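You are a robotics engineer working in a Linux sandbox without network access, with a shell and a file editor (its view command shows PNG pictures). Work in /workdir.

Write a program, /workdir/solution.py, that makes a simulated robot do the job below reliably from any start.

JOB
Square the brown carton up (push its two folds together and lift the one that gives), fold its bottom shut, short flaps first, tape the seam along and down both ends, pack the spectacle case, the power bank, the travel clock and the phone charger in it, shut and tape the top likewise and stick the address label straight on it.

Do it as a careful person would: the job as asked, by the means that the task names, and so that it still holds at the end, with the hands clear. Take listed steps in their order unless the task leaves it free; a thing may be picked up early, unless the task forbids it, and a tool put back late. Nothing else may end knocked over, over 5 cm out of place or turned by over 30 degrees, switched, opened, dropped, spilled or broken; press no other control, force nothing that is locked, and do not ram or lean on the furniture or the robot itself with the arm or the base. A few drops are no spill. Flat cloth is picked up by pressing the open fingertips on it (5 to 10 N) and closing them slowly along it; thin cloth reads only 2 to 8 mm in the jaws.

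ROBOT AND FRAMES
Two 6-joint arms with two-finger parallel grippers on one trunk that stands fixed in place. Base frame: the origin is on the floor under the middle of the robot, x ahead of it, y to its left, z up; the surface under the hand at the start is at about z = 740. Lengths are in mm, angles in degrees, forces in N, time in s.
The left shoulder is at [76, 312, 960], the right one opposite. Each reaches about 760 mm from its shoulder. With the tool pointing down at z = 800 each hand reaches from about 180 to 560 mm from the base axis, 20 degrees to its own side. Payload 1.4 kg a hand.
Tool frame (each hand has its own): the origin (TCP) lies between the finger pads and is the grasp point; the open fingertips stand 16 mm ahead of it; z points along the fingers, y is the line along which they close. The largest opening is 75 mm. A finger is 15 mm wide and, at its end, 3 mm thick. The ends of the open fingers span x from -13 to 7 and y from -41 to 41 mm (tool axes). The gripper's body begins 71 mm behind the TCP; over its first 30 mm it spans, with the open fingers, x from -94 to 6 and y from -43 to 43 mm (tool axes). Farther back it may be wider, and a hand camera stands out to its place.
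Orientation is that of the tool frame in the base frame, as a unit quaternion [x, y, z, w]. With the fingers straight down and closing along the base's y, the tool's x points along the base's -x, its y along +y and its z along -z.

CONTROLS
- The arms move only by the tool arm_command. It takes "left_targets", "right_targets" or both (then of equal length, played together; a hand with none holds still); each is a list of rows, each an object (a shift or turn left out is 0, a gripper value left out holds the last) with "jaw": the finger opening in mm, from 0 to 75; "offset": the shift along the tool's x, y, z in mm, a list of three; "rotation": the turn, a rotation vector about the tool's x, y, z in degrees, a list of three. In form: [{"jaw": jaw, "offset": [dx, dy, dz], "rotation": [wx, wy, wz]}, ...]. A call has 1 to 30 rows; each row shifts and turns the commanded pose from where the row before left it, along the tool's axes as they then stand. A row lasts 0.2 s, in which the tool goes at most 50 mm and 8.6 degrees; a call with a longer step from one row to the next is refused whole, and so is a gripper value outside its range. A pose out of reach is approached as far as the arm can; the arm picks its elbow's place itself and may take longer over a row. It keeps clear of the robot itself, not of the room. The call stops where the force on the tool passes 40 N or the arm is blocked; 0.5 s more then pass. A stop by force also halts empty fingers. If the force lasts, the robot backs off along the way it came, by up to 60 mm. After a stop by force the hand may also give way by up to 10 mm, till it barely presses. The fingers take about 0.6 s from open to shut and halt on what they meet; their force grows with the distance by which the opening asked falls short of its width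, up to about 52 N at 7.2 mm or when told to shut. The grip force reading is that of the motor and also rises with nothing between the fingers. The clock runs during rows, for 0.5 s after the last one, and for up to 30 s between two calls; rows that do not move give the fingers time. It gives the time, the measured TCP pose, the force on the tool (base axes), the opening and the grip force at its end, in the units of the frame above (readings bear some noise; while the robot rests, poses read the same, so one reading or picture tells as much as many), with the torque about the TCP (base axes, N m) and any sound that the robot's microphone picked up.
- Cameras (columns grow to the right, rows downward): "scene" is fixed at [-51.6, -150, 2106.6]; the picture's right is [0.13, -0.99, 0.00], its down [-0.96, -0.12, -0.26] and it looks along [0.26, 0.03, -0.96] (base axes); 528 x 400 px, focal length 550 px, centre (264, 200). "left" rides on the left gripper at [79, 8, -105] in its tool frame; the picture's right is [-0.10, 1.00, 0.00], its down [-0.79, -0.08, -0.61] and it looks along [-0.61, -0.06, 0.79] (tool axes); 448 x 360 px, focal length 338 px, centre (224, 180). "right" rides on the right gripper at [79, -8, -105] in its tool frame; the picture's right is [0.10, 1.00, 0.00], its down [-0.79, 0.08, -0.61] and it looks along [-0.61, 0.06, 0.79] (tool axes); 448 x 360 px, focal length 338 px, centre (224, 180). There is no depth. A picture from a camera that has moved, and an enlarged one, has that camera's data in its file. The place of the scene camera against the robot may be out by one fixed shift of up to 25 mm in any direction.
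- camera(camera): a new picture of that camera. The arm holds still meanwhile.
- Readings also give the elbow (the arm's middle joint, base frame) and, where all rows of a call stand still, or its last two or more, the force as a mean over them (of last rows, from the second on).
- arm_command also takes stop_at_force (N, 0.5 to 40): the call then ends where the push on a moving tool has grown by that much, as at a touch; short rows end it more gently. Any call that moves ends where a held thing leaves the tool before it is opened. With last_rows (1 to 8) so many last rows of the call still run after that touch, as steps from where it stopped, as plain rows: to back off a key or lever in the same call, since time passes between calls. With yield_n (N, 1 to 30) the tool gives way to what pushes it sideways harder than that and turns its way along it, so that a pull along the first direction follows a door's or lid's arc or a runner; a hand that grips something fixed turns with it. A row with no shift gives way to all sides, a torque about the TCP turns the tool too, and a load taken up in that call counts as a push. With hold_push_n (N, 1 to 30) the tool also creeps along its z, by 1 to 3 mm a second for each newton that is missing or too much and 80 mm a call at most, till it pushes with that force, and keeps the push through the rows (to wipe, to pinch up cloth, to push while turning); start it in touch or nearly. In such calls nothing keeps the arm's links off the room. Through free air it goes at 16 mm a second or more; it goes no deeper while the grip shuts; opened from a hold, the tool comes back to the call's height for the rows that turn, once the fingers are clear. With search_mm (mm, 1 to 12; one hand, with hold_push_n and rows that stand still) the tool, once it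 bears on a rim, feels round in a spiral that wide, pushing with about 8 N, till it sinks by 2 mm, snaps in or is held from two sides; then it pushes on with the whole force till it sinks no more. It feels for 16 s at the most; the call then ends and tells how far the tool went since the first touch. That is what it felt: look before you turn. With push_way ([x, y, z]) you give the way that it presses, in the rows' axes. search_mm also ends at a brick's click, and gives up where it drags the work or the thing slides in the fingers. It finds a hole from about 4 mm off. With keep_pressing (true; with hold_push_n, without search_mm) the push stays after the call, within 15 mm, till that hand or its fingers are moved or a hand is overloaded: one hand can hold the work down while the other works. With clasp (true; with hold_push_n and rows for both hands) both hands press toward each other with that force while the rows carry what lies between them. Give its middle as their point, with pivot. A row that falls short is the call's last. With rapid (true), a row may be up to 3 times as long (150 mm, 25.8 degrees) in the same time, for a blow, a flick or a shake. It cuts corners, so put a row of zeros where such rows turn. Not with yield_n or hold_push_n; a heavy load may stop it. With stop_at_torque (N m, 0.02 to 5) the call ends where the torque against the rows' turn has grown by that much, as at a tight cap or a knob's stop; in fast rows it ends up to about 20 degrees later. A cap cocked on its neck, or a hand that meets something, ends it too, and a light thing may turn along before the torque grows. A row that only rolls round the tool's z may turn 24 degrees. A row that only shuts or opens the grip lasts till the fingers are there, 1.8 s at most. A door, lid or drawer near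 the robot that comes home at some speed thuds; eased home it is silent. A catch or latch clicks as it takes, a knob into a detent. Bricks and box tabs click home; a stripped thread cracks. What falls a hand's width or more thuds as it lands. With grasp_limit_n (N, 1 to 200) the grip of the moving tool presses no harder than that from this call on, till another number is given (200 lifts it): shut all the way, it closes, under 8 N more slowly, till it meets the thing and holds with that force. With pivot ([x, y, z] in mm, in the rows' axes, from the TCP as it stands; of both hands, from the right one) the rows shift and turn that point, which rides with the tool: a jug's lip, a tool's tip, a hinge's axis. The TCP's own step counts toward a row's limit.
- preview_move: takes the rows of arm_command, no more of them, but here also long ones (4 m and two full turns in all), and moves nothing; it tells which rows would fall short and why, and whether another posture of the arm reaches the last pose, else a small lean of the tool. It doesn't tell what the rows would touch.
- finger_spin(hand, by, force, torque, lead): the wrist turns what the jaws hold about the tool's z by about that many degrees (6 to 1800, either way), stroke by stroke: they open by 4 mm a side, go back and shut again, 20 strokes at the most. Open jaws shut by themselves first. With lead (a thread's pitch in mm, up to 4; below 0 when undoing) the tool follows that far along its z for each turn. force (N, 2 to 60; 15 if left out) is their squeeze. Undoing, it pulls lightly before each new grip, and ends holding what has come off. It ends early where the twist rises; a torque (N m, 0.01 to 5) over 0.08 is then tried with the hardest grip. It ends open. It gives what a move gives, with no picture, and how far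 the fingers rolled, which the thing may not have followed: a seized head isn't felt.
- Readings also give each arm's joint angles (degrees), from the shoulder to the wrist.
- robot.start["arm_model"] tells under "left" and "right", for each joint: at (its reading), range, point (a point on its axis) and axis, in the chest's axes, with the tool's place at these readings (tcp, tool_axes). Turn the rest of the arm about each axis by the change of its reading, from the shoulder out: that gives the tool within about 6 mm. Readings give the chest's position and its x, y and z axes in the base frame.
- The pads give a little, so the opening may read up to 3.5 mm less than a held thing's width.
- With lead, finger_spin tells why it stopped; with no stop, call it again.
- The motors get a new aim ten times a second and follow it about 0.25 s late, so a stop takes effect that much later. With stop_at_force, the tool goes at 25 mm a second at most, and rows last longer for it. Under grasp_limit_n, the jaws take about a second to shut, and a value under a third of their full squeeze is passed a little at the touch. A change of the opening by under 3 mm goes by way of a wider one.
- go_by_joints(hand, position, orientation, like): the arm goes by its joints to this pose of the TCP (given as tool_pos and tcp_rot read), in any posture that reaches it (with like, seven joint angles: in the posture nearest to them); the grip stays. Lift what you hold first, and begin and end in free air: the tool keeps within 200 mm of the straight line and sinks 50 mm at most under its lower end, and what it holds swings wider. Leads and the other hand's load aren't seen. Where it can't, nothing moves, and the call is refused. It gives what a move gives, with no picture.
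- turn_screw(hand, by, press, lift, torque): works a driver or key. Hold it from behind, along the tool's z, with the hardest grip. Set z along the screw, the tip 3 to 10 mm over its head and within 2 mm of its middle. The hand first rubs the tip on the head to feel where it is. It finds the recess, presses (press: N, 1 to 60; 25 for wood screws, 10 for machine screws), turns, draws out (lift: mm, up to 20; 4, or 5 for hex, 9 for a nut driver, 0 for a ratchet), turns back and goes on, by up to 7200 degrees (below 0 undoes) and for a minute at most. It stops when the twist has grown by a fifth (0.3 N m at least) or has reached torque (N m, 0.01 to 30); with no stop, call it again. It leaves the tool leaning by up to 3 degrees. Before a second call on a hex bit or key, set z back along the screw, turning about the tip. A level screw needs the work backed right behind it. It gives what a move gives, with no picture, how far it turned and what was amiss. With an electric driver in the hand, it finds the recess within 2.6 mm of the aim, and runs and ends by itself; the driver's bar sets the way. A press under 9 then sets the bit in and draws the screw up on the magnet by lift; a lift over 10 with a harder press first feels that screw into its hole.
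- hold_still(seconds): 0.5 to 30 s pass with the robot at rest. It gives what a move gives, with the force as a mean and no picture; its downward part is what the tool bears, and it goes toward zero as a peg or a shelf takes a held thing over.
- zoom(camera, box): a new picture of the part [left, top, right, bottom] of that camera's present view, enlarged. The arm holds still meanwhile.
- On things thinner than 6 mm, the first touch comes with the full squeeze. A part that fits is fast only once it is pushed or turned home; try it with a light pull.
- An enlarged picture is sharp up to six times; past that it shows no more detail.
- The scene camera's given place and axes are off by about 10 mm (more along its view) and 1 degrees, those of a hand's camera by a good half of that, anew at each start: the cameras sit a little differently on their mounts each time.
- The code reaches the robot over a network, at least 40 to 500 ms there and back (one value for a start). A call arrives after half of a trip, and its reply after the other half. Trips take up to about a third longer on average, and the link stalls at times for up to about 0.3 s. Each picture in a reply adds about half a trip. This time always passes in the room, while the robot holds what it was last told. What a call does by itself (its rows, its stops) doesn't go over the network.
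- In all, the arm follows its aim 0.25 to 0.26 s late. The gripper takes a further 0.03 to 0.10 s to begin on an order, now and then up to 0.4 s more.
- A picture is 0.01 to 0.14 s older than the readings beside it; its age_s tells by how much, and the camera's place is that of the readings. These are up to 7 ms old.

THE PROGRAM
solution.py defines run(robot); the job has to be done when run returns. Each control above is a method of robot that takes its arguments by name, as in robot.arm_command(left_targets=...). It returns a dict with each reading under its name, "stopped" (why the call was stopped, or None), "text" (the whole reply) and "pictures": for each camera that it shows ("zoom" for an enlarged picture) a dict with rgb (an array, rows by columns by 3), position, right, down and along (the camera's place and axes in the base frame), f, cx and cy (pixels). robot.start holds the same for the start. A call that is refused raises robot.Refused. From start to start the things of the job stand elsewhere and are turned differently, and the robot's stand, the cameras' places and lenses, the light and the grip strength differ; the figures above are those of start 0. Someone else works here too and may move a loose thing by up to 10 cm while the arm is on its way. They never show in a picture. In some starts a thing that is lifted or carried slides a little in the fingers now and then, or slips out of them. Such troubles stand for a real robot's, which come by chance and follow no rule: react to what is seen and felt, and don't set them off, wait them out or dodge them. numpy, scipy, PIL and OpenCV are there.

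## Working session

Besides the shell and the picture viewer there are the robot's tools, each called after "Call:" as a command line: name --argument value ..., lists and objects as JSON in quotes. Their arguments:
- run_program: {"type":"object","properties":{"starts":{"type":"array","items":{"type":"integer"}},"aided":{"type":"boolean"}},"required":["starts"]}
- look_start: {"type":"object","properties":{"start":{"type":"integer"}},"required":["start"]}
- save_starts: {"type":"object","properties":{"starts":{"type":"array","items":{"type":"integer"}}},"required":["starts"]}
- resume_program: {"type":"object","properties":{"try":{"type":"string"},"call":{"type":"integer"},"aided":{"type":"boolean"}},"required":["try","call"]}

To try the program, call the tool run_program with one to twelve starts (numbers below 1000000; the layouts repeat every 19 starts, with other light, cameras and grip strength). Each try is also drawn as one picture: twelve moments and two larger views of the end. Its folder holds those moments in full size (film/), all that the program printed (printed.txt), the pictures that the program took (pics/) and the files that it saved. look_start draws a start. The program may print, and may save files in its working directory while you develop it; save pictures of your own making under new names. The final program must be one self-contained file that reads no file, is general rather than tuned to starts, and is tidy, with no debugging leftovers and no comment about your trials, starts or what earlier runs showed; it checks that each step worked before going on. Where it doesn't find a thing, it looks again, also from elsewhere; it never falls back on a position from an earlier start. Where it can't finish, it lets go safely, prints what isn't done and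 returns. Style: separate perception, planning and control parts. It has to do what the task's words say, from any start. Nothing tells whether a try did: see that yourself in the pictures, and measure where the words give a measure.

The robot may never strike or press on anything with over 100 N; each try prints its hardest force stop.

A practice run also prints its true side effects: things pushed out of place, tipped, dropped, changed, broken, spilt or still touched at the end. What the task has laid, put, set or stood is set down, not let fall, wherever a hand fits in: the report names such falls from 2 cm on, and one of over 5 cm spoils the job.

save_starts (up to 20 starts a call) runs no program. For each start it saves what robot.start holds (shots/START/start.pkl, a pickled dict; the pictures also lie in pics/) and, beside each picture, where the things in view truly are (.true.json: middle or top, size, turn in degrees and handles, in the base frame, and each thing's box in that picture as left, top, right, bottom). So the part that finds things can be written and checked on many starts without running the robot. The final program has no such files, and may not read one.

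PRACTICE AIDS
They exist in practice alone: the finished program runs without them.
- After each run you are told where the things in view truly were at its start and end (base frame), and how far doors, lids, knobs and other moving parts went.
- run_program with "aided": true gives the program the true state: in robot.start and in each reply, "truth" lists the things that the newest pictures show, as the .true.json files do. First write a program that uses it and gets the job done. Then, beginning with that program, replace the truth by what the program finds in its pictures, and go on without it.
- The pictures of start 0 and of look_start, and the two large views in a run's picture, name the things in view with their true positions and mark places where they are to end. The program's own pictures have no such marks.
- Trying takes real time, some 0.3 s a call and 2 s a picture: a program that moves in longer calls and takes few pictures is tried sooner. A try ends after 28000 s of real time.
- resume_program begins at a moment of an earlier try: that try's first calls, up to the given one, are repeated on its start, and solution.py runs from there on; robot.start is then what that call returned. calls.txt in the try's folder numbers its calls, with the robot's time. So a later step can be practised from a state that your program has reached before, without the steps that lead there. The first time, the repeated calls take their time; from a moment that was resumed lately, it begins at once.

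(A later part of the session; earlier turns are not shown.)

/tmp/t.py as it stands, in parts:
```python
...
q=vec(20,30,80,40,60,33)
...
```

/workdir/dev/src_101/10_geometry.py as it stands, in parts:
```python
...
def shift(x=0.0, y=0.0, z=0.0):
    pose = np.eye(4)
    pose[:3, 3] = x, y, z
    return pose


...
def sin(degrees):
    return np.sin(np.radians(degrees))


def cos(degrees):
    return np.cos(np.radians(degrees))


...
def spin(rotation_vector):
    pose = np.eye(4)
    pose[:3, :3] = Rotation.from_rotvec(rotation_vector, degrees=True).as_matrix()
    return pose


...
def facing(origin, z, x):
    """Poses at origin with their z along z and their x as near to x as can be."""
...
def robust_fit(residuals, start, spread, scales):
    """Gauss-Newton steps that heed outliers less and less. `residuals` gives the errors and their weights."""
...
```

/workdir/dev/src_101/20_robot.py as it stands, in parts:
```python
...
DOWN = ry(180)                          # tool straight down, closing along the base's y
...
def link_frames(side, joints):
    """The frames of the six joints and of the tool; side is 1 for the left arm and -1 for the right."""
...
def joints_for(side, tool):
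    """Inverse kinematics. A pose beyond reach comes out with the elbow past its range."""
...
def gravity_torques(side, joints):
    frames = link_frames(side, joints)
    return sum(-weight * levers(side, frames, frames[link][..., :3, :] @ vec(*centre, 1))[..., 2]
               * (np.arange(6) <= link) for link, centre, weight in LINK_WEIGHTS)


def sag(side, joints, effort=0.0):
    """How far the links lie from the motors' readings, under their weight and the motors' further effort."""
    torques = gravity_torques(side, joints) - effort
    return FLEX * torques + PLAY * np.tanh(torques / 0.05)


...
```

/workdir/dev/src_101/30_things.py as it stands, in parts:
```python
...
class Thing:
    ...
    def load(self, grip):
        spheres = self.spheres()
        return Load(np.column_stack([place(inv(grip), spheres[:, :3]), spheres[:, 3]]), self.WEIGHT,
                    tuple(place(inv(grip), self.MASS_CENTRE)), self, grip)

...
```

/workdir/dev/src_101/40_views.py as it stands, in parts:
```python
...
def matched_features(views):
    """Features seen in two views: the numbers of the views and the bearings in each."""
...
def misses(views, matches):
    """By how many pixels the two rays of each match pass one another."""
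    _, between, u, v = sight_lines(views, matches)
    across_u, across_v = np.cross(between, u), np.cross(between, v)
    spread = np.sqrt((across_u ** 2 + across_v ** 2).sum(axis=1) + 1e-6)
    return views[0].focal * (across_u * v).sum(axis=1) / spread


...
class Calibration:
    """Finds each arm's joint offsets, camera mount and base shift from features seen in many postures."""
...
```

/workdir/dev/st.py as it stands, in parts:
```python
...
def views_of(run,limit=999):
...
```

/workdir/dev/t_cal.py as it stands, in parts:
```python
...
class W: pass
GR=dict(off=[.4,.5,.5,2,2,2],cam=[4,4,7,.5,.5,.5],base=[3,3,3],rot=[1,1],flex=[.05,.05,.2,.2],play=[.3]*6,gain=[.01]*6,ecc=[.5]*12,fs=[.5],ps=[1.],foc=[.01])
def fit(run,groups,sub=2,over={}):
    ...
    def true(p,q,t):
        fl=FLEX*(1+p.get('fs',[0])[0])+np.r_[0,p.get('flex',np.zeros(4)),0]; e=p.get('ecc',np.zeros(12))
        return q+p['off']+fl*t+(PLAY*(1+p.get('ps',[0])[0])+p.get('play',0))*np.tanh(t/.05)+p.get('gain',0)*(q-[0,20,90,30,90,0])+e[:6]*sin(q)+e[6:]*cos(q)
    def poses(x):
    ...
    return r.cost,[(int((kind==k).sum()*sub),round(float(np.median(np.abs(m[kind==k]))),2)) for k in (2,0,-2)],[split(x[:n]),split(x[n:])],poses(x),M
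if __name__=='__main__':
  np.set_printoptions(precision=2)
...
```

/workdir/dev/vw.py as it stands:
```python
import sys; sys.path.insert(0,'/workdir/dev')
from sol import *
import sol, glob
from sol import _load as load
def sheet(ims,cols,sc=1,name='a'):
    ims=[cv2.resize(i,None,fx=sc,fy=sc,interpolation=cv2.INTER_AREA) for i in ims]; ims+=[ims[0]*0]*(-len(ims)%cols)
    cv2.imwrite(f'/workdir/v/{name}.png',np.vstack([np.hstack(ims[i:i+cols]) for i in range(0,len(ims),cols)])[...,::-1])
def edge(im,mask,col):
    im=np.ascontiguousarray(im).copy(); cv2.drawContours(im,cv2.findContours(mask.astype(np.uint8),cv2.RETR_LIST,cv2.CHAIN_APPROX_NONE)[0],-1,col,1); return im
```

```bash
cd /workdir && cat src/10_geometry.py src/40_views.py
```

```text
"""Squares up a flat carton, shuts and tapes its bottom, packs it, shuts and tapes its top and labels it.

The parts, in order: geometry, models of the robot and the things, perception, planning, control, the job.
Lengths are in mm, angles in degrees, forces in N. A pose is a 4 x 4 matrix in the base frame.
"""
import re
from contextlib import suppress
from dataclasses import dataclass, field, replace
from itertools import combinations, product

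import cv2
import numpy as np
from numpy.linalg import inv, norm
from scipy.optimize import minimize
from scipy.sparse.csgraph import dijkstra
from scipy.spatial.distance import cdist
from scipy.spatial.transform import Rotation


class Setback(Exception):
    """A step did not work out."""


# ======================================================================================================
# GEOMETRY
# ======================================================================================================

def vec(*values):
    return np.array(values, float)


def unit(v):
    return np.asarray(v, float) / np.maximum(norm(v, axis=-1, keepdims=True), 1e-9)


def shift(x=0.0, y=0.0, z=0.0):
    pose = np.eye(4)
    pose[:3, 3] = x, y, z
    return pose


def turn(axis, degrees):
    """Rotation about a coordinate axis; an array of angles gives an array of poses."""
    angle = np.radians(degrees)
    i, j = (axis + 1) % 3, (axis + 2) % 3
    pose = np.zeros(np.shape(angle) + (4, 4))
    pose[..., axis, axis] = pose[..., 3, 3] = 1
    pose[..., i, i] = pose[..., j, j] = np.cos(angle)
    pose[..., j, i] = np.sin(angle)
    pose[..., i, j] = -np.sin(angle)
    return pose


def rx(degrees):
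    return turn(0, degrees)


def ry(degrees):
    return turn(1, degrees)


def rz(degrees):
    return turn(2, degrees)


def sin(degrees):
    return np.sin(np.radians(degrees))


def cos(degrees):
    return np.cos(np.radians(degrees))


def atan2(y, x):
    return np.degrees(np.arctan2(y, x))


def wrap(degrees, period=360):
    return (degrees + period / 2) % period - period / 2


def spin(rotation_vector):
    pose = np.eye(4)
    pose[:3, :3] = Rotation.from_rotvec(rotation_vector, degrees=True).as_matrix()
    return pose


def spin_of(pose):
    return Rotation.from_matrix(pose[:3, :3]).as_rotvec(degrees=True)


def heading(pose):
    return atan2(pose[1, 0], pose[0, 0])


def place(pose, points):
    """Points given in a pose's frame, in the base frame."""
    return np.asarray(points, float) @ pose[:3, :3].T + pose[:3, 3]


def along(pose, x=0.0, y=0.0, z=0.0):
    """A vector given in a pose's axes, in the base axes."""
    return pose[:3, :3] @ vec(x, y, z)


def apart(a, b):
    """Distance and angle between two poses."""
    return norm(a[:3, 3] - b[:3, 3]), norm(spin_of(inv(a) @ b))


def blend(a, b, share, pivot=(0, 0, 0)):
    """The pose part of the way from a to b, with the pivot going straight."""
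    pose = a @ spin(share * spin_of(inv(a) @ b))
    pose[:3, 3] += (1 - share) * place(a, pivot) + share * place(b, pivot) - place(pose, pivot)
    return pose


def facing(origin, z, x):
    """Poses at origin with their z along z and their x as near to x as can be."""
    z = unit(z)
    y = unit(np.cross(z, x))
    pose = np.zeros(z.shape[:-1] + (4, 4))
    pose[..., :3, :] = np.stack([np.cross(y, z), y, z, np.broadcast_to(origin, z.shape)], axis=-1)
    pose[..., 3, 3] = 1
    return pose


def descend(cost, start, spread, trials, rng, enough=-np.inf):
    """Searches for a low cost by random steps that grow smaller; returns the values and their cost."""
    best, least = start, cost(start)
    for step in np.geomspace(1, 0.06, trials):
        if least < enough:
            break
        trial = best + step * spread * rng.normal(size=len(start))
        best, least = min((best, least), (trial, cost(trial)), key=lambda pair: pair[1])
    return best, least


def robust_fit(residuals, start, spread, scales):
    """Gauss-Newton steps that heed outliers less and less. `residuals` gives the errors and their weights."""
    values = start
    for scale in scales:
        errors, weights = residuals(values)
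        slopes = np.column_stack([residuals(values + step)[0] - errors for step in 1e-3 * np.eye(len(start))]) / 1e-3
        weights = weights / (1 + (errors / scale) ** 2 / 2) ** 2 / max(scale / 2, 1) ** 2
        values = values - np.linalg.solve(slopes.T * weights @ slopes + np.diag(spread ** -2),
                                          slopes.T @ (weights * errors) + (values - start) / spread ** 2)
    return values


UP = vec(0, 0, 1)
CUBE = np.array(list(product((-1, 1), repeat=3)), float)


@dataclass
class Box:
    pose: np.ndarray
    half: np.ndarray

    def corners(self):
        return place(self.pose, CUBE * self.half)

    def distance(self, points):
        beyond = np.abs((points - self.pose[:3, 3]) @ self.pose[:3, :3]) - self.half
        return norm(np.maximum(beyond, 0), axis=-1) + np.minimum(beyond.max(axis=-1), 0)


# ======================================================================================================
# PERCEPTION
# ======================================================================================================

FINGER_OUTLINE = ((7, 16), (-3, 16), (-15, 0), (-45, -30), (-94, -45), (-94, -60), (7, -60))


def grown(mask, pixels):
    disc = cv2.getStructuringElement(cv2.MORPH_ELLIPSE, (2 * pixels + 1,) * 2)
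    return cv2.dilate(mask.astype(np.uint8), disc) > 0


class View:
    """A hand camera's picture with the camera's true pose and the part of it that the robot hides."""

    def __init__(self, picture, arm, other):
        self.rgb = np.array(picture['rgb'], np.uint8)
        self.focal, self.centre = picture['f'], vec(picture['cx'], picture['cy']) - 0.5
        self.arm, self.mount = arm, arm.mount_in(picture)
        self.joints_less_offsets = arm.joints - arm.offsets
        self.pose = self._kinds = None
        self.locate()
        self.hidden = self._robot_mask(arm, other)

    def locate(self):
        """Works out the camera's pose by the arm's present calibration."""
        self.pose = self.arm.tool(self.joints_less_offsets + self.arm.offsets) @ self.mount @ self.arm.mount_error

    def local(self, points):
        return (points - self.pose[:3, 3]) @ self.pose[:3, :3]

    def pixels(self, points):
        local = self.local(points)
        return self.centre + self.focal * local[..., :2] / np.maximum(local[..., 2:], 15)

    def bearings(self, pixels):
        flat = (np.asarray(pixels, float) - self.centre) / self.focal
        return unit(np.concatenate([flat, np.ones_like(flat[..., :1])], axis=-1))

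    def at_height(self, pixels, z):
        rays = self.bearings(pixels) @ self.pose[:3, :3].T
        return self.pose[:3, 3] + rays * (z - self.pose[2, 3]) / np.minimum(rays[..., 2:], -0.05)

    def shows(self, points):
        """Which points lie in the part of the picture that the robot leaves free."""
        free = sampled((~self.hidden).astype(np.uint8), self.pixels(points).reshape(1, -1, 2))
        return (free.reshape(points.shape[:-1]) > 0) & (self.local(points)[..., 2] > 50)

    def coloured(self, colours):
        """The mask of the pixels that have one of the named colours."""
        if self._kinds is None:
            tint = tints(cv2.GaussianBlur(self.rgb.astype(np.float32), (0, 0), 0.9)) - self.arm.table_tint
            nearest = np.argmin([(tint[..., 0] - a) ** 2 + (tint[..., 1] - b) ** 2 for a, b in COLOURS.values()], axis=0)
            warmer_than_table = tint[..., 0] - tint[..., 1] > 0.08 - 0.12 * np.minimum(tint[..., 2], 0)
            nearest = np.where(nearest < 2, warmer_than_table, nearest)     # shadows warm the table's colour too
            neutral = np.abs(tint[..., :2] - COLOURS['white']).max(axis=-1) < 0.17
            self._kinds = np.where(neutral & (tint[..., 2] < -0.62), len(COLOURS), nearest).astype(np.uint8)
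        return np.isin([*COLOURS, 'black'], colours)[self._kinds]

    def covered(self, solids):
        """The mask of the pixels on which convex solids, each given by its corners, are seen."""
        mask = np.zeros(self.rgb.shape[:2], np.uint8)
        for corners in solids:
            if self.local(corners)[:, 2].max() > 15:
                cv2.fillConvexPoly(mask, cv2.convexHull(np.round(self.pixels(corners)).astype(np.int32)), 1)
        return mask > 0

    def _robot_mask(self, arm, other):
        solids = [place(arm.pose, [(x, sign * (arm.width / 2 + out * (8 - 0.3 * z)), z)
                                   for x, z in FINGER_OUTLINE for out in (0, 1)]) for sign in (-1, 1)]
        solids.append(Box(arm.pose @ shift(-44, 0, -69), vec(50, 48, 11)).corners())
        ball = unit(np.vstack([CUBE, np.eye(3), -np.eye(3)]))
        solids += [centre + 1.25 * radius * ball for centre, radius in zip(*other.spheres(other.joints))]
        pixels = np.indices(self.rgb.shape[1::-1]).T[2::4, 2::4]
        on_deck = DECK.distance(self.at_height(pixels, DECK.pose[2, 3] + DECK.half[2])) < 1
        return grown(self.covered(solids) | on_deck.repeat(4, axis=0).repeat(4, axis=1), 5)


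def matched_features(views):
    """Features seen in two views: the numbers of the views and the bearings in each."""
    sift = cv2.SIFT_create(700, contrastThreshold=0.015, enable_precise_upscale=True)
    found = {}
    for number, view in enumerate(views):
        free = (~grown(view.hidden, 18)).astype(np.uint8)
        keys, codes = sift.detectAndCompute(cv2.cvtColor(view.rgb, cv2.COLOR_RGB2GRAY), free)
        if len(keys) >= 15:
            found[number] = view.bearings([key.pt for key in keys]), np.sqrt(codes / codes.sum(1, keepdims=True))
    matches = [np.zeros((0, 8))]
    for i, j in combinations(found, 2):
        unlike = 1 - found[i][1] @ found[j][1].T
        best_two = np.partition(unlike, 1, axis=1)
        distinct = best_two[:, 0] < 0.56 * best_two[:, 1]
        a, b = found[i][0][distinct], found[j][0][unlike.argmin(axis=1)[distinct]]
        if len(np.unique(b, axis=0)) < 15:
            continue
        _, fitting = cv2.findEssentialMat(a[:, :2] / a[:, 2:], b[:, :2] / b[:, 2:], np.eye(3), cv2.RANSAC,
                                          0.995, 1.2 / views[i].focal, 200)
        if fitting is not None and fitting.sum() >= 15:
            matches.append(np.column_stack([np.full((len(a), 2), (i, j)), a, b])[fitting[:, 0] > 0])
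    matches = np.vstack(matches)
    return matches[:, 0].astype(int), matches[:, 1].astype(int), matches[:, 2:5], matches[:, 5:]


def sight_lines(views, matches):
    """For each match: the first camera's place, the way to the second, and the two rays."""
    i, j, a, b = matches
    poses = np.array([view.pose for view in views])
    return (poses[i, :3, 3], poses[j, :3, 3] - poses[i, :3, 3],
            np.einsum('nij,nj->ni', poses[i, :3, :3], a), np.einsum('nij,nj->ni', poses[j, :3, :3], b))


def misses(views, matches):
    """By how many pixels the two rays of each match pass one another."""
    _, between, u, v = sight_lines(views, matches)
    across_u, across_v = np.cross(between, u), np.cross(between, v)
    spread = np.sqrt((across_u ** 2 + across_v ** 2).sum(axis=1) + 1e-6)
    return views[0].focal * (across_u * v).sum(axis=1) / spread


def feature_points(views, matches, tolerance):
    """The places of the features whose rays meet within so many pixels and at a useful angle."""
    origin, between, u, v = sight_lines(views, matches)
    across = np.cross(u, v)
    size = (across ** 2).sum(axis=1) + 1e-9
    reach = (np.cross(between, v) * across).sum(axis=1) / size
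    good = (size > 0.06) & (reach > 100) & (reach < 1000) & (np.abs(misses(views, matches)) < tolerance)
    return (origin + u * reach[:, None])[good]


class Calibration:
    """Finds each arm's joint offsets, camera mount and base shift from features seen in many postures."""

    SPREAD = vec(0.4, 0.5, 0.5, 2, 2, 2, 4, 4, 7, 0.5, 0.5, 0.5, 3, 3, 3)

    def __init__(self, arms):
        self.arms = arms
        # The readings are taken as about right with the tool straight down in the middle of its range.
        self.middles = [joints_for(arm.side, shift(400, 200 * arm.side, 800) @ DOWN) for arm in arms]
        self.sags = [sag(arm.side, middle) for arm, middle in zip(arms, self.middles)]

    def _misses(self, values, views, matches):
        for arm, own, middle, sagged in zip(self.arms, values.reshape(len(self.arms), -1), self.middles, self.sags):
            arm.offsets, arm.mount_error = own[:6], shift(*own[6:9]) @ spin(own[9:12])
            read, true = link_frames(arm.side, [middle, middle + own[:6] + sagged])[-1][:, :3, 3]
            arm.base = shift(*(own[12:] + read - true))
        for view in views:
            view.locate()
        return misses(views, matches)

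    def fit(self, views, matches):
        """Sets the arms and the views to the best values; returns the median miss in pixels."""
        spread = np.tile(self.SPREAD, len(self.arms))
        best = robust_fit(lambda values: (self._misses(values, views, matches), 0.4), 0 * spread, spread,
                          (25, 10, 4, 2, 1, 0.7, 0.7, 0.7))
        dbg('values', best)
        return np.median(np.abs(self._misses(best, views, matches)))


def find_leaflet(points, tolerance, rng):
    """The printed board that stands behind the work, as a box through the feature points on it."""
    points = points[(points[:, 2] > TABLE + 20) & (points[:, 2] < TABLE + 400) & (points[:, 0] > 300)]
    if np.sum(points[:, 2] > TABLE + 95) < 100:
        return None
    design = np.column_stack([np.ones(len(points)), points[:, 1:]])
    trials = [np.linalg.lstsq(design[rows], points[rows, 0], rcond=None)[0]
              for rows in rng.integers(len(points), size=(200, 3))]
    on = max((np.abs(design @ plane - points[:, 0]) < tolerance for plane in trials), key=np.sum)
    plane = np.linalg.lstsq(design[on], points[on, 0], rcond=None)[0]
    pose = facing(points[on].mean(axis=0), vec(-1, *plane[1:]), (0, 0, 1))
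    low, high = np.percentile(place(inv(pose), points[on & (points[:, 2] > TABLE + 95)]), (0.2, 99.8), axis=0)
    low[0] = (TABLE - pose[2, 3]) / pose[2, 0]
    return Box(pose @ shift(*(low + high)[:2] / 2), vec(*(high - low)[:2] / 2 + (15, 45), 2))
```

```bash
cd /workdir && nproc && python3 - <<'EOF'
s=open('dev/t_cal.py').read()
s=s.replace("ecc=[.5]*12,","ecc=[.5]*12,ecc2=[.3]*12,ecc3=[.3]*12,ecc4=[.3]*12,")
s=s.replace("+e[:6]*sin(q)+e[6:]*cos(q)","+e[:6]*sin(q)+e[6:]*cos(q)+sum(p['ecc%d'%k][:6]*sin(k*q)+p['ecc%d'%k][6:]*cos(k*q) for k in (2,3,4) if 'ecc%d'%k in p)")
s=s[:s.index("if __name__")]
open('dev/t_cal.py','w').write(s)
EOF
for r in 101_start8 101_start10 101_start13; do (cat dev/t_cal.py; cat <<EOF
np.set_printoptions(precision=2,suppress=True,linewidth=200)
run='$r'
for g,o in (([],{}),(['ecc'],{}),(['ecc'],dict(ecc=[.3,.3,.3,1.5,1.5,1.5]*2)),(['ecc'],dict(ecc=[2]*12)),(['ecc2'],{}),(['ecc3'],{}),(['ecc4'],{}),(['ecc','ecc2'],{}),(['ecc','flex','play'],{})):
    c,k,p,*_=fit(run,g,sub=3,over=o); print(run,g,[v[:6:3] for v in o.values()],'%.0f'%c,k,*[np.hypot(q[g[0]][:6],q[g[0]][6:]) for q in p if g])
EOF
) | OMP_NUM_THREADS=1 dev/py > /tmp/cal_$r.txt 2>&1 & done; wait; cat /tmp/cal_101_start*.txt
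```

```text
2
101_start10 [] [] 509 [(888, 0.54), (564, 0.76), (1539, 0.76)]
101_start10 ['ecc'] [] 393 [(888, 0.28), (564, 0.45), (1539, 0.4)] [0.43 0.31 0.27 0.16 0.25 0.89] [0.39 0.96 1.64 1.02 0.27 0.3 ]
101_start10 ['ecc'] [[0.3, 1.5]] 399 [(888, 0.29), (564, 0.45), (1539, 0.4)] [0.35 0.2  0.21 0.17 0.16 0.96] [0.34 0.5  1.24 1.08 0.4  0.35]
101_start10 ['ecc'] [[2, 2]] 377 [(888, 0.27), (564, 0.46), (1539, 0.36)] [0.69 0.57 0.51 0.44 0.56 0.99] [0.43 1.34 2.3  1.37 0.22 0.32]
101_start10 ['ecc2'] [] 388 [(888, 0.32), (564, 0.44), (1539, 0.36)] [0.21 0.21 0.27 0.15 0.05 0.63] [0.34 0.44 0.61 0.35 0.46 0.11]
101_start10 ['ecc3'] [] 361 [(888, 0.26), (564, 0.38), (1539, 0.3)] [0.13 0.23 0.21 0.15 0.07 0.36] [0.31 0.26 0.43 0.02 0.41 0.27]
101_start10 ['ecc4'] [] 349 [(888, 0.22), (564, 0.34), (1539, 0.24)] [0.11 0.13 0.12 0.28 0.14 0.04] [0.23 0.26 0.56 0.15 0.23 0.21]
101_start10 ['ecc', 'ecc2'] [] 364 [(888, 0.24), (564, 0.4), (1539, 0.3)] [0.37 0.22 0.09 0.27 0.21 0.85] [0.87 0.21 0.51 0.96 0.32 0.34]
101_start10 ['ecc', 'flex', 'play'] [] 368 [(888, 0.23), (564, 0.42), (1539, 0.3)] [0.37 0.17 0.16 0.09 0.34 0.74] [0.28 0.52 1.34 0.59 0.38 0.21]
101_start13 [] [] 840 [(1242, 0.66), (1686, 0.75), (2817, 0.75)]
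101_start13 ['ecc'] [] 598 [(1242, 0.4), (1686, 0.32), (2817, 0.36)] [1.36 0.86 0.21 0.25 0.76 0.2 ] [0.74 1.57 1.81 1.35 0.79 0.34]
101_start13 ['ecc'] [[0.3, 1.5]] 618 [(1242, 0.42), (1686, 0.34), (2817, 0.38)] [1.14 0.54 0.19 0.24 0.66 0.15] [0.65 1.27 1.54 1.27 0.77 0.28]
101_start13 ['ecc'] [[2, 2]] 569 [(1242, 0.37), (1686, 0.32), (2817, 0.33)] [1.61 1.43 0.2  0.42 0.95 0.4 ] [0.89 2.01 2.28 1.61 0.85 0.44]
101_start13 ['ecc2'] [] 578 [(1242, 0.35), (1686, 0.3), (2817, 0.35)] [0.51 0.16 0.09 0.23 0.29 0.06] [0.35 0.72 0.66 0.52 0.37 0.34]
101_start13 ['ecc3'] [] 580 [(1242, 0.32), (1686, 0.29), (2817, 0.39)] [0.37 0.19 0.05 0.12 0.26 0.31] [0.29 0.41 0.36 0.18 0.27 0.23]
101_start13 ['ecc4'] [] 588 [(1242, 0.35), (1686, 0.28), (2817, 0.4)] [0.3  0.23 0.43 0.43 0.14 0.21] [0.11 0.35 0.32 0.23 0.16 0.22]
101_start13 ['ecc', 'ecc2'] [] 553 [(1242, 0.32), (1686, 0.28), (2817, 0.32)] [0.84 0.2  0.21 0.17 0.82 0.32] [0.32 0.64 0.46 1.01 0.39 0.08]
101_start13 ['ecc', 'flex', 'play'] [] 567 [(1242, 0.36), (1686, 0.29), (2817, 0.32)] [1.27 0.62 0.13 0.2  0.71 0.18] [0.56 0.75 0.62 0.32 0.7  0.25]
101_start8 [] [] 705 [(834, 2.03), (1221, 0.95), (1302, 0.49)]
101_start8 ['ecc'] [] 485 [(834, 0.66), (1221, 0.45), (1302, 0.32)] [2.43 0.4  1.33 1.73 1.43 0.95] [0.31 0.42 0.28 0.38 1.05 0.32]
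101_start8 ['ecc'] [[0.3, 1.5]] 495 [(834, 0.66), (1221, 0.46), (1302, 0.32)] [1.93 0.5  1.21 1.94 1.21 1.4 ] [0.29 0.23 0.22 0.39 1.07 0.36]
101_start8 ['ecc'] [[2, 2]] 447 [(834, 0.62), (1221, 0.41), (1302, 0.3)] [3.21 0.94 1.85 2.63 1.75 1.15] [0.31 0.62 0.27 0.4  1.26 0.35]
101_start8 ['ecc2'] [] 456 [(834, 0.49), (1221, 0.42), (1302, 0.26)] [1.64 0.15 0.6  0.71 1.17 0.54] [0.24 0.3  0.29 0.07 0.58 0.21]
101_start8 ['ecc3'] [] 454 [(834, 0.68), (1221, 0.46), (1302, 0.23)] [0.8  0.35 0.66 0.95 0.55 1.01] [0.19 0.02 0.32 0.07 0.48 0.31]
101_start8 ['ecc4'] [] 463 [(834, 0.63), (1221, 0.42), (1302, 0.21)] [0.46 0.34 1.07 0.73 0.46 0.63] [0.38 0.07 0.06 0.09 0.47 0.33]
101_start8 ['ecc', 'ecc2'] [] 423 [(834, 0.47), (1221, 0.35), (1302, 0.22)] [1.28 0.36 0.31 1.24 0.67 0.38] [0.41 0.07 0.68 0.35 0.24 0.05]
101_start8 ['ecc', 'flex', 'play'] [] 454 [(834, 0.64), (1221, 0.44), (1302, 0.26)] [2.32 0.53 1.48 0.89 0.72 0.69] [0.27 0.23 0.54 0.29 1.01 0.16]
```

```bash
cd /workdir && grep -n "def calibrate" -A48 src/70_job.py; cat dev/py; dev/raw 101 8 0 40 | cut -c1-200 | head -60
```

```text
16:    def calibrate(self):
17-        """Learns the arms' and the cameras' errors from pictures of the leaflet, and where that stands."""
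18-        obstacles = self.planner.obstacles
19-        obstacles['unseen things'] = [Box(shift(600, 0, TABLE), vec(600, 1500, 100))]
20-        obstacles['leaflet'] = [Box(shift(830, -250, TABLE), vec(300, 350, 300))]
21-        obstacles['unseen back'] = [Box(shift(740, 0, 1000), vec(100, 1500, 900))]
22-        calibration, views, target = Calibration(self.hands), [], vec(600, -230, TABLE + 130)
23-        for _ in range(3):
24-            tours = [self.planner.varied_look_postures(hand, target, 11) for hand in self.hands]
25-            for postures in zip(*tours):
26-                self.travel(dict(zip(self.hands, postures)), OPEN)
27-                views += self.driver.views(self.hands)
28-            matches = matched_features(views)
29-            miss = calibration.fit(views, matches)
30-            self.leaflet = find_leaflet(feature_points(views, matches, 0.8), 3, self.rng)
31-            dbg('cal', len(matches[0]), '%.2f' % miss, self.leaflet.pose[:3, 3], self.leaflet.half, self.leaflet.pose[:3, 2] * 10, T('carton leaflet'))
32-            if self.leaflet and len(matches[0]) > 1500 and miss < 0.8:
33-                obstacles['leaflet'] = [self.leaflet]
34-                obstacles['unseen back'] = [Box(shift(self.leaflet.pose[0, 3] + 210, 0, 1000), vec(100, 1500, 900))]
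35-                self.views = views
36-                return
37-            target = self.leaflet.pose[:3, 3] if self.leaflet else target + (0, 200, 0)
38-        raise Setback('the cameras could not be calibrated')
39-
40-    def leaflet_foot(self, y):
41-        """The x at which the leaflet meets the table."""
42-        normal, middle = self.leaflet.pose[:3, 2], self.leaflet.pose[:3, 3]
43-        return middle[0] - normal[1:] @ (vec(y, TABLE) - middle[1:]) / normal[0]
44-
45-    def survey(self):
46-        """Finds the table's edges and all the things."""
47-        views = self.sweep_table()
48-        Calibration(self.hands).fit(self.views + views, matched_features(self.views + views))
49-        self.views = []
50-        for hand in self.hands:
51-            hand.table_tint = table_tint([view for view in views if view.arm is hand])
52-        self.table = TableTop(views, self.leaflet.pose[0, 3] + 20)
53-        keep('survey', (views, self.leaflet))
54-        dbg('table', self.table.outline.min(0), self.table.outline.max(0))
55-        things = sorted((self.gun, self.feeder, *self.items), key=lambda thing: 'white' in thing.colours)
56-        missing = [thing for thing in things if not self.spot(thing, views)]
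57-        if missing:
58-            self.seek(missing)
59-        self.gun_home = self.gun.pose
60-        middle = self.leaflet.pose[1, 3]
61-        rough, _ = find_carton(Carton(self.leaflet_foot(middle) - 170, middle), views, roam=120)
62-        self.note(rough)
63-        self.lay_out()
64-
#!/bin/bash
# py < script : runs a script with the development helpers
cd /workdir; (echo "import sys; sys.path.insert(0,'/workdir/dev'); from st import *"; cat) > /tmp/_s$$.py; python3 /tmp/_s$$.py "$@"
1 go_ l[271,458,1006] w75 
2 go_ r[314,-117,955] w75 
3 arm l[479,134,1240] w75 r[428,-187,1139] w75 
4 arm l[479,134,1240] w75 r[428,-187,1138] w75 
7 arm l[560,200,984] w75 r[252,-268,1174] w75 
8 arm l[560,200,983] w75 r[252,-268,1174] w75 
11 arm l[362,212,1106] w75 r[446,-293,956] w75 
12 arm l[362,212,1106] w75 r[445,-293,956] w75 
15 arm l[303,200,932] w75 r[404,-232,971] w75 
16 arm l[303,200,932] w75 r[404,-231,971] w75 
19 arm l[288,58,971] w75 r[316,-190,990] w75 
20 arm l[288,58,971] w75 r[316,-189,991] w75 
23 arm l[231,176,1157] w75 r[190,-169,1120] w75 
24 arm l[231,176,1157] w75 r[190,-169,1120] w75 
27 arm r[448,-237,1120] w75 
28 arm l[405,70,932] w75 
29 arm l[405,71,931] w75 r[448,-237,1120] w75 
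32 arm r[224,-396,1028] w75 
33 arm l[418,46,1101] w75 
34 arm l[418,46,1101] w75 r[223,-396,1028] w75 
37 arm l[469,19,1187] w75 r[362,-436,953] w75 
38 arm l[468,19,1189] w75 r[362,-435,953] w75 
```

```bash
cd /workdir && cat src/60_control.py
```

```text
# ======================================================================================================
# CONTROL
# ======================================================================================================

ROW_TIME, ROW_SHIFT, ROW_TURN, ROWS_PER_CALL = 0.2, 48.0, 8.3, 30
FAST, BRISK, SLOW, CREEP = 220.0, 100.0, 40.0, 20.0     # mm a second
MAX_LEAD = 88.0     # the robot takes an arm for blocked if its command lies much farther from the tool


class Hand(Arm):
    """An arm under control. Its joints are soft, so a force is exerted by commanding beyond the true pose."""

    def __init__(self, name, side):
        super().__init__(name, side)
        self.aim = None
        self.goal = np.zeros(6)         # the joint angles of the aim
        self.lag = np.zeros(6)          # the part of the command that overcomes friction
        self.trim = np.zeros(6)         # the part that takes out a remaining error
        self.jaw = OPEN
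        self.in_step = False            # whether the robot's commanded pose is known exactly

    def start_afresh(self):
        self.effort = np.zeros(6)
        self.aim, self.goal, self.jaw = Aim(self.pose), self.joints, None
        self.lag, self.trim, self.in_step = np.zeros(6), np.zeros(6), False

    def command_for(self, aim):
        """Takes up the next aim and returns the joint angles to ask for."""
        goal = self.solve(aim.pose)
        self.lag = np.clip(self.lag + 2 * (goal - self.goal), -FRICTION, FRICTION)
        self.trim = self.trim * np.exp(-np.abs(goal - self.goal).max() / 15)
        self.aim, self.goal = aim, goal
        self.effort = self.effort_for(goal, aim.force, aim.at)
        self.effort *= MAX_LEAD / max(apart(aim.pose, self.tool(goal + self.effort / STIFFNESS))[0], MAX_LEAD)
        self.effort[0] += 0.3 * self.lag[0]     # the first joint bears no weight, so its drag takes up its play
        return np.clip(self.commands_for(goal, self.effort) + self.lag + self.trim, JOINT_RANGE[0] + 1, JOINT_RANGE[1] - 1)

    def correct(self, joints=slice(None)):
        """Changes the trim so that the next command takes out what the joints fall short of their goal."""
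        error = np.zeros(6)
        error[joints] = (self.goal - self.joints)[joints]
        wrong = np.abs(error) > 0.12
        lag = np.where(wrong, np.sign(error) * FRICTION, self.lag)
        self.trim = np.clip(self.trim + wrong * error - 0.25 * (lag - self.lag), -3, 3)
        self.lag = lag

    def error(self):
        """From where the working point is meant to be to where it is."""
        return place(self.pose, self.aim.at) - place(self.aim.pose, self.aim.at)

    def felt(self):
        """The force that the working point exerts, from how far the joints lag their command."""
        bearing = self.effort_for(self.joints, (0, 0, 0), self.aim.at) / STIFFNESS
        lagging = (self.command - self.read - self.lag - bearing) / FRICTION
        model = self.levers(self.joints, self.aim.at) / (STIFFNESS * FRICTION)[:, None]
        return np.linalg.lstsq(model, lagging, rcond=None)[0]

    def here(self):
        """An aim at the pose that the tool has got to, with no force."""
        return Aim(self.pose, at=self.aim.at)


class Driver:
    """Turns aims into the robot's rows and keeps the hands up to date with its replies."""

    def __init__(self, robot):
        self.robot = robot
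        self.hands = self.left, self.right = Hand('left', 1), Hand('right', -1)
        self.sounds = []
        self._take(robot.start)
        for hand in self.hands:
            hand.start_afresh()
            hand.command, hand.mount = hand.read, hand.mount_in(robot.start['pictures'][hand.name])

    def _take(self, reply):
        for hand in self.hands:
            hand.read = np.delete(np.array(reply[f'{hand.name}_joint angles'], float), 2)
            hand.width = reply[f'{hand.name}_width']
        for line in reply['text'].splitlines():
            if line.startswith('heard:'):
                self.sounds += line[len('heard:'):].replace(',', ' ').split()

    def views(self, hands, swung=True):
        """After a swing, the cameras stand where the readings say only a second into the next call."""
        if swung:
            self.play({hand: [hand.aim] for hand in hands}, rest=3)
        return [View(self.robot.camera(camera=hand.name)['pictures'][hand.name], hand, self.hands[hand is self.left])
                for hand in hands]

    def wait(self, seconds):
        self._take(self.robot.hold_still(seconds=seconds))

    def get_in_step(self, hand):
        """Makes the robot's commanded pose known again, with the hand in free air."""
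        pose = link_frames(hand.side, hand.command)[-1]
        try:
            reply = self.robot.go_by_joints(hand=hand.name, position=pose[:3, 3].tolist(),
                                            orientation=Rotation.from_matrix(pose[:3, :3]).as_quat().tolist(),
                                            like=np.insert(hand.command, 2, 0).tolist())
        except self.robot.Refused:
            return
        self._take(reply)
        hand.in_step = not reply['stopped']

    def _rows(self, tracks):
        """For each row of the call, each hand's command and the row that leads to it."""
        commands = {hand: hand.command for hand in tracks}
        for aims in zip(*tracks.values()):
            ends = {hand: hand.command_for(aim) for hand, aim in zip(tracks, aims)}
            for count in range(1, 100):
                ways = {hand: np.linspace(commands[hand], ends[hand], count + 1) for hand in tracks}
                poses = {hand: link_frames(hand.side, ways[hand])[-1] for hand in tracks}
                steps = {hand: inv(poses[hand][:-1]) @ poses[hand][1:] for hand in tracks}
                if all(norm(step[:3, 3]) < ROW_SHIFT and norm(spin_of(step)) < ROW_TURN
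                       for own in steps.values() for step in own):
                    break
            for number in range(count):
                rows = {}
                for hand, aim in zip(tracks, aims):
                    step = steps[hand][number]
                    row = {'offset': step[:3, 3].tolist(), 'rotation': spin_of(step).tolist()}
                    if aim.jaw is not None and aim.jaw != hand.jaw:
                        row['jaw'] = hand.jaw = float(aim.jaw)
                    rows[hand] = ways[hand][number + 1], row
                yield rows
            commands = ends

    def play(self, tracks, rest=0):
        """Runs lists of aims, one aim a row, for one hand or both. A row that falls short ends the robot's call."""
        rows = list(self._rows({hand: aims + aims[-1:] * rest for hand, aims in tracks.items()}))
        missed = 0.0
        while rows:
            batch = rows[:ROWS_PER_CALL]
            reply = self.robot.arm_command(**{f'{hand.name}_targets': [row[hand][1] for row in batch]
                                              for hand in tracks})
            self._take(reply)
            short = re.search(r'\(row (\d+):.*?short by ([\d.]+) mm and ([\d.]+) deg', reply['text'])
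            done = int(short[1]) if short else len(batch)
            missed += float(short[2]) + float(short[3]) + 1 if short else 0
            dbg(*leads(tracks, batch, reply))
            for hand in tracks:
                hand.command = hand.read if reply['stopped'] else batch[done - 1][hand][0]
                hand.in_step &= not short
            if reply['stopped'] or missed > 20:
                for hand in self.hands:
                    hand.start_afresh()
                raise Setback(reply['stopped'] or 'an arm fell short of its way')
            rows = rows[done:]

    def move(self, paths, speed=SLOW, rest=0):
        """Goes straight from aim to aim. Each hand is given one aim or a list; both go in step."""
        paths = {hand: aims if isinstance(aims, list) else [aims] for hand, aims in paths.items()}
        tracks = {hand: [hand.aim] for hand in paths}
        for aims in zip(*paths.values()):
            legs = [(tracks[hand][-1], aim) for hand, aim in zip(paths, aims)]
            length = max(max(norm(place(a.pose, b.at) - place(b.pose, b.at)), 2.5 * apart(a.pose, b.pose)[1],
                             3 * norm(vec(*a.force) - b.force)) for a, b in legs)
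            count = int(length / (speed * ROW_TIME)) + 1
            for hand, (a, b) in zip(paths, legs):
                tracks[hand] += [a.towards(b, (number + 1) / count) for number in range(count)]
        self.play({hand: track[1:] for hand, track in tracks.items()}, rest)

    def swing(self, routes, jaw=None, speed=FAST, rest=0):
        """Goes by the joints through lists of postures."""
        tracks = {hand: [] for hand in routes}
        starts = {hand: hand.goal for hand in routes}
        for goals in zip(*routes.values()):
            length = 0.0
            for hand, goal in zip(routes, goals):
                poses = hand.tool(np.linspace(starts[hand], goal, 9))
                length = max(length, 8 * np.max([apart(a, b) for a, b in zip(poses, poses[1:])] * vec(1, 5.8)))
            count = int(length / (speed * ROW_TIME)) + 1
            for hand, goal in zip(routes, goals):
                tracks[hand] += [Aim(pose, jaw) for pose in hand.tool(np.linspace(starts[hand], goal, count + 1)[1:])]
                starts[hand] = goal
        self.play(tracks, rest)

    def settle(self, *hands, tolerance=1.2):
        """In free air, corrects the hands till their working points are where they are meant to be."""
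        for _ in range(3):
            astray = [hand for hand in hands if norm(hand.error()) > tolerance]
            if not astray:
                return
            for hand in astray:
                hand.correct()
            self.play({hand: [hand.aim] for hand in astray})

    def grip(self, hand, opening):
        """Opens or shuts the fingers and returns the opening that they reach."""
        hand.jaw, hand.aim = float(opening), replace(hand.aim, jaw=None)
        self._take(self.robot.arm_command(**{f'{hand.name}_targets': [{'jaw': hand.jaw}]}))
        return hand.width
```

```bash
cd /workdir && grep -n "def views_of" -A28 dev/st.py; ls runs 2>/dev/null | tail -3; ls -d */ ; d=$(ls -d */*101_start8* 2>/dev/null | head -1); echo $d; sed -n 1,60p $d/calls.txt | cut -c1-120
```

```text
5:def views_of(run,limit=999):
6-    st=int(run.split('start')[1]); fs=sorted(f for f in glob.glob(f'/workdir/runs/{run}/pics/*.json') if 'true' not in f and 'scene' not in f)
7-    class R: pass
8-    r=R(); r.start=pickle.load(open(f'/workdir/shots/{st}/start.pkl','rb')); job=Job(r); V=[]
9-    for f in fs[2:2+limit]:
10-        j=json.load(open(f)); h=job.left if 'left' in f else job.right
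11-        p=dict(j,rgb=cv2.imread(f[:-4]+'png')[...,::-1]); h.read=joints_for(h.side,facing(p['position'],p['along'],p['right'])@inv(h.mount))
12-        V.append(View(p,h,job.planner.other(h))); V[-1].file=f; V[-1].age=j.get('age_s')
13-    return job,V
14-def spotview(specs,name='a',cols=3):
15-    ims=[]
16-    for run,k in specs:
17-        (thing,views,behind,pose),truth=sol._load(f'/workdir/runs/{run}/k_{k:04d}_spot.pkl')
18-        for v in views[:1]:
19-            s=Silhouette(v,thing.colours,behind)
20-            im=v.rgb.copy()
21-            im[s.mask & grown(~s.mask,1)]=(0,255,0)
22-            im[s.hidden & grown(~s.hidden,1)]=(255,0,255)
23-            if pose is not None:
24-                c=v.covered(thing.solids(pose)); im[c & grown(~c,1)]=(255,255,0)
25-            ims.append(im)
26-    while len(ims)%cols: ims.append(ims[0]*0)
27-    cv2.imwrite(f'/workdir/v/{name}.png',np.vstack([np.hstack(ims[i:i+cols]) for i in range(0,len(ims),cols)])[...,::-1])
101_start3
101_start8
101_start9
dev/
pics/
runs/
shots/
src/
start0/
states/
v/
dev/cal_101_start8.pklsed: can't read dev/cal_101_start8.pkl/calls.txt: Not a directory
```

```bash
cd /workdir && cat > dev/t_cal2.py <<'EOF'
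from scipy.optimize import least_squares
import os
np.set_printoptions(precision=2,suppress=True,linewidth=200)
def data(run):
    f=f'/workdir/dev/cal_{run}.pkl'
    if not os.path.exists(f):
        job,V=views_of(run,34); M=matched_features(V)
        for v in V:
            j=json.load(open(v.file)); v.read=joints_for(v.arm.side,facing(j['position'],j['along'],j['right'])@inv(v.arm.mount))
        pickle.dump(([(v.arm.side,v.read,v.mount,v.focal) for v in V],M),open(f,'wb'))
    return pickle.load(open(f,'rb'))
class W: pass
def perview(run,pv=[.3]*6,sub=1):
    D,M=data(run); M=tuple(m[::sub] for m in M); N=len(D)
    sides=np.array([d[0] for d in D]); Q=np.array([d[1] for d in D]); Mo=np.array([d[2] for d in D])
    S=np.array([sag(s,q) for s,q in zip(sides,Q)]); mid={s:joints_for(s,shift(400,200*s,800)@DOWN) for s in (1,-1)}
    sp=np.r_[Calibration.SPREAD,Calibration.SPREAD,np.tile(pv,N)]
    def poses(x):
        P=np.zeros((N,4,4)); e=x[30:].reshape(N,6)
        for k,s in enumerate((1,-1)):
            p=x[15*k:15*k+15]; a,b=link_frames(s,[mid[s],mid[s]+p[:6]+sag(s,mid[s])])[-1][:,:3,3]; m=sides==s
            P[m]=shift(*(p[12:]+a-b))@link_frames(s,Q[m]+S[m]+p[:6]+e[m])[-1]@Mo[m]@shift(*p[6:9])@spin(p[9:12])
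        V=[]
        for p,d in zip(P,D): w=W(); w.pose=p; w.focal=d[3]; V.append(w)
        return V
    x=robust_fit(lambda x:(misses(poses(x),M),.4*sub),0*sp,sp,(25,10,4,2,1,.7,.7))
    m=misses(poses(x),M)
    return x,m,D,M,Q,sides
EOF
(cat dev/t_cal2.py; cat <<'EOF'
for run in ('101_start8','101_start10'):
    x,m,D,M,Q,sides=perview(run); e=x[30:].reshape(-1,6)
    print(run,np.median(np.abs(m)),x[:6],x[15:21])
    for s in (1,-1):
        prev=None
        for i in np.where(sides==s)[0]:
            n=((M[0]==i)|(M[1]==i)).sum()
            if n>40: print(s,i,n,Q[i].round(0),'dir',np.sign(Q[i]-prev) if prev is not None else '', 'tq',gravity_torques(s,Q[i]).round(1),'e',e[i])
            prev=Q[i]
EOF
) | dev/py
```

```text
101_start8 0.2412769279598523 [ 0.17  0.7  -0.09 -6.68  0.61  2.17] [ 0.17 -0.19 -0.09  1.1  -0.97 -3.8 ]
1 4 232 [  19.  -42.  135.   23.   81. -103.] dir [ 1. -1.  1.  1.  1. -1.] tq [0.  1.  6.2 1.4 0.  0. ] e [-0.07  0.22  0.42  0.34  0.03  0.06]
1 6 51 [ -9. -22. 155.   5.  29. -20.] dir [-1.  1.  1. -1. -1.  1.] tq [ 0.   2.2  5.1  0.9  0.4 -0. ] e [ 0.34  0.11  0.24  0.12 -0.03 -0.12]
1 8 405 [ 56. -27. 152. -11. 107.  -7.] dir [ 1. -1. -1. -1.  1.  1.] tq [ 0.   2.4  6.   1.4 -0.1  0. ] e [ 0.14  0.18  0.19  0.12 -0.16  0.15]
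1 10 487 [ 89. -47. 129.  51. 156. -74.] dir [ 1. -1. -1.  1.  1. -1.] tq [ 0.  -0.3  5.4  0.9 -0.4 -0. ] e [ 0.76  0.13 -0.57 -0.23  0.27 -0.69]
1 12 43 [ 39.  16. 158. -72.  89. -98.] dir [-1.  1.  1. -1. -1. -1.] tq [ 0.   5.3  3.2  1.6  0.  -0. ] e [-0.25  0.34  0.3   0.26  0.14  0.07]
1 14 437 [15. 12. 89. 34. 38. 47.] dir [-1. -1. -1.  1. -1.  1.] tq [ 0.   7.5  5.9  1.   0.4 -0. ] e [ 0.03 -0.2  -0.17 -0.08 -0.06  0.04]
1 16 273 [ 19.  34.  32.  81.  54. 106.] dir [ 1.  1. -1.  1.  1.  1.] tq [ 0.   9.   4.7  0.8  0.3 -0. ] e [-0.5  -0.    0.06  0.08  0.16  0.1 ]
1 18 386 [ 46. -59. 126.  52.  74.  73.] dir [ 1. -1.  1. -1.  1. -1.] tq [ 0.  -1.4  5.3  1.4  0.1 -0. ] e [ 0.11 -0.41 -0.35 -0.55 -0.46  0.73]
1 20 448 [  0.  13. 138. -32.  22. 110.] dir [-1.  1.  1. -1. -1.  1.] tq [0.  6.1 4.3 1.  0.3 0. ] e [-0.21 -0.09 -0.02 -0.04  0.14 -0.27]
1 26 52 [17. 30. 61. 80. 63. 54.] dir [ 1.  1. -1.  1.  1.  1.] tq [0.  9.  5.  0.2 0.3 0. ] e [-0.01 -0.09 -0.1  -0.08 -0.11  0.03]
-1 1 388 [  6. -21. 115.  27.  79. 108.] dir  tq [ 0.   3.4  6.2  1.3  0.1 -0. ] e [ 0.18 -0.   -0.07 -0.06 -0.09 -0.1 ]
-1 3 423 [-51. -48. 122.  78.  24.  95.] dir [-1. -1.  1.  1. -1. -1.] tq [ 0.  -1.   4.8  0.6  0.5  0. ] e [ 0.11 -0.08 -0.02  0.04  0.07 -0.06]
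-1 5 317 [-16.  -2. 132.  -2.  52.  14.] dir [ 1.  1.  1. -1.  1. -1.] tq [ 0.   5.3  5.6  1.2  0.2 -0. ] e [-0.14 -0.03  0.02  0.02  0.    0.04]
-1 7 438 [-15.   4. 157. -50.  39. 105.] dir [ 1.  1.  1. -1. -1.  1.] tq [0.  4.5 3.9 1.3 0.2 0. ] e [-0.16 -0.01  0.01 -0.01  0.1  -0.08]
-1 9 516 [ 40. -49. 159.   1. 127.  39.] dir [ 1. -1.  1.  1.  1. -1.] tq [ 0.   0.3  6.2  1.4 -0.1 -0. ] e [-0.01  0.07  0.01 -0.02 -0.05  0.05]
-1 11 544 [ 80. -47. 114.  82. 142. 113.] dir [ 1.  1. -1.  1.  1.  1.] tq [ 0.  -1.1  4.6  0.7 -0.4 -0. ] e [ 0.01  0.02  0.02  0.01 -0.03 -0.02]
-1 13 177 [ 26.  11.  71.  77. 115. -85.] dir [-1.  1. -1. -1. -1. -1.] tq [ 0.   6.6  5.1  0.6 -0.2  0. ] e [ 0.14 -0.1  -0.14 -0.12 -0.13  0.03]
-1 15 250 [-59. -22. 116.  82.  44. -66.] dir [-1. -1.  1.  1. -1.  1.] tq [0.  1.9 4.9 0.1 0.4 0. ] e [ 0.14 -0.01  0.06  0.08 -0.01 -0.06]
-1 17 66 [-47.  -9. 167. -52.  28. -73.] dir [ 1.  1.  1. -1. -1. -1.] tq [0.  2.8 4.1 1.2 0.1 0. ] e [-0.06  0.14  0.12  0.09  0.12 -0.02]
-1 19 137 [ 17.  16. 157. -72. 112. -90.] dir [ 1.  1. -1. -1.  1. -1.] tq [ 0.   5.4  3.3  1.5 -0.   0. ] e [-0.08  0.04  0.07  0.02  0.04  0.11]
-1 21 495 [ 65. -35. 164.   3. 158. -99.] dir [ 1. -1.  1.  1.  1. -1.] tq [ 0.   0.9  5.3  0.9 -0.4 -0. ] e [-0.02 -0.   -0.04 -0.02  0.01 -0.01]
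-1 25 75 [ 47.   6. 118.  25. 136. -88.] dir [-1.  1. -1. -1.  1. -1.] tq [ 0.   6.1  5.3  0.7 -0.4  0. ] e [ 0.16 -0.01 -0.05 -0.06 -0.15  0.07]
101_start10 0.17581863465361489 [-0.18 -0.02 -0.    0.04 -0.65  1.56] [-0.09  0.11  0.53  3.43  0.89 -3.37]
1 0 45 [  3.  29.  77.  51.  30. -19.] dir  tq [0.  9.2 5.4 0.5 0.5 0. ] e [ 0.01 -0.    0.01  0.    0.   -0.  ]
1 4 263 [ 22. -46. 135.  22.  80. -98.] dir [ 1. -1. -1.  1.  1. -1.] tq [ 0.   0.6  6.2  1.5  0.  -0. ] e [-0.07 -0.07 -0.05 -0.02  0.03  0.02]
1 6 94 [ -32.  -17.   98.   78.   40. -105.] dir [-1.  1. -1.  1. -1. -1.] tq [0.  2.7 5.  0.5 0.5 0. ] e [-0.    0.01  0.    0.    0.01  0.01]
1 8 98 [ 34.  22.  42.  76.  90. -93.] dir [ 1.  1. -1. -1.  1.  1.] tq [0.  7.8 4.8 1.  0.  0. ] e [-0.04 -0.04 -0.04 -0.03 -0.02  0.03]
1 10 386 [ 88. -47. 129.  50. 155. -73.] dir [ 1. -1.  1. -1.  1.  1.] tq [ 0.  -0.3  5.5  0.9 -0.4 -0. ] e [-0.05  0.15  0.13  0.06  0.   -0.04]
1 12 201 [ 73. -21. 142.  13. 123.  39.] dir [-1.  1.  1. -1. -1.  1.] tq [ 0.   2.9  5.8  1.1 -0.2  0. ] e [ 0.04 -0.02 -0.04 -0.02 -0.04  0.01]
1 14 337 [  7. -61. 123.  68.  46.  43.] dir [-1. -1. -1.  1. -1.  1.] tq [ 0.  -2.1  4.7  1.1  0.3  0. ] e [ 0.02 -0.03 -0.04 -0.02 -0.04  0.  ]
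1 16 164 [-12.   8.  82.  71.  22. 109.] dir [-1.  1. -1.  1. -1.  1.] tq [0.  6.3 5.1 0.4 0.6 0. ] e [ 0.1  -0.    0.02  0.01 -0.01 -0.01]
1 18 376 [  1. -25. 151. -16.  21. 112.] dir [ 1. -1.  1. -1. -1.  1.] tq [ 0.   2.3  5.6  1.1  0.2 -0. ] e [-0.13 -0.01 -0.01 -0.01  0.07 -0.04]
1 20 79 [  18.    6.  157.  -68.   66. -107.] dir [ 1.  1.  1. -1.  1. -1.] tq [0.  4.9 4.1 1.5 0.  0. ] e [-0.08 -0.01 -0.05 -0.    0.05  0.01]
1 26 157 [ 59.   2. 109.  38. 129. -93.] dir [ 1.  1. -1.  1. -1.  1.] tq [ 0.   5.9  5.6  0.7 -0.3 -0. ] e [-0.1   0.    0.04  0.    0.08  0.05]
1 28 140 [ 57. -12. 124.  47. 134. -85.] dir [-1. -1.  1.  1.  1.  1.] tq [ 0.   3.7  5.4  0.5 -0.4 -0. ] e [ 0.05  0.01  0.02  0.02 -0.07 -0.01]
-1 1 458 [ 29. -13. 137.  -4. 128. -15.] dir  tq [ 0.   4.1  5.9  1.3 -0.2 -0. ] e [-0.12 -0.04  0.06  0.01  0.03  0.04]
-1 3 274 [ 17.  16. 157. -72. 112. -91.] dir [-1.  1.  1. -1. -1. -1.] tq [ 0.   5.4  3.3  1.5 -0.  -0. ] e [ 0.18 -0.14  0.12 -0.06 -0.04 -0.05]
-1 5 130 [-47.  -9. 167. -52.  27. -73.] dir [-1. -1.  1.  1. -1.  1.] tq [ 0.   2.9  4.1  1.2  0.1 -0. ] e [ 0.13  0.08  0.07  0.03 -0.01 -0.08]
-1 7 259 [-62. -30. 143.  59.  34. -90.] dir [-1. -1. -1.  1.  1. -1.] tq [ 0.   1.1  5.   0.2  0.5 -0. ] e [ 0.1  -0.03  0.15  0.06  0.03 -0.07]
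-1 9 500 [-42.  -6. 135.  16.  21.  21.] dir [ 1.  1. -1. -1. -1.  1.] tq [0.  4.3 5.1 0.7 0.5 0. ] e [-0.14 -0.01 -0.13 -0.    0.17  0.09]
-1 11 405 [-50. -49. 123.  76.  25. 100.] dir [-1. -1. -1.  1.  1.  1.] tq [ 0.  -1.1  4.9  0.6  0.5 -0. ] e [-0.33  0.01 -0.27 -0.09 -0.46  0.24]
-1 13 140 [-17.  36.  46.  76.  45.  84.] dir [ 1.  1. -1. -1.  1. -1.] tq [0.  9.7 5.1 0.5 0.4 0. ] e [-0.05  0.01  0.11  0.14  0.08 -0.03]
-1 15 452 [-24.  14. 141. -55.  27. 112.] dir [-1. -1.  1. -1. -1.  1.] tq [ 0.   6.2  4.3  1.2  0.1 -0. ] e [ 0.02  0.1  -0.03 -0.02  0.12 -0.17]
-1 17 468 [ 37. -54. 160.   2. 117.  82.] dir [ 1. -1.  1.  1.  1. -1.] tq [ 0.   0.   6.4  1.5 -0.1 -0. ] e [-0.2   0.09  0.23  0.1   0.07  0.15]
-1 19 438 [  61.  -30.  124.   49.  148. -107.] dir [ 1.  1. -1.  1.  1. -1.] tq [ 0.   1.6  5.6  0.8 -0.4  0. ] e [-0.06  0.05  0.08  0.03  0.06 -0.04]
-1 27 59 [ 16.   8.  94.  61. 122. -44.] dir [-1.  1. -1.  1. -1.  1.] tq [ 0.   6.4  5.3  0.4 -0.3 -0. ] e [ 0.19 -0.06 -0.1  -0.04  0.08 -0.12]
```

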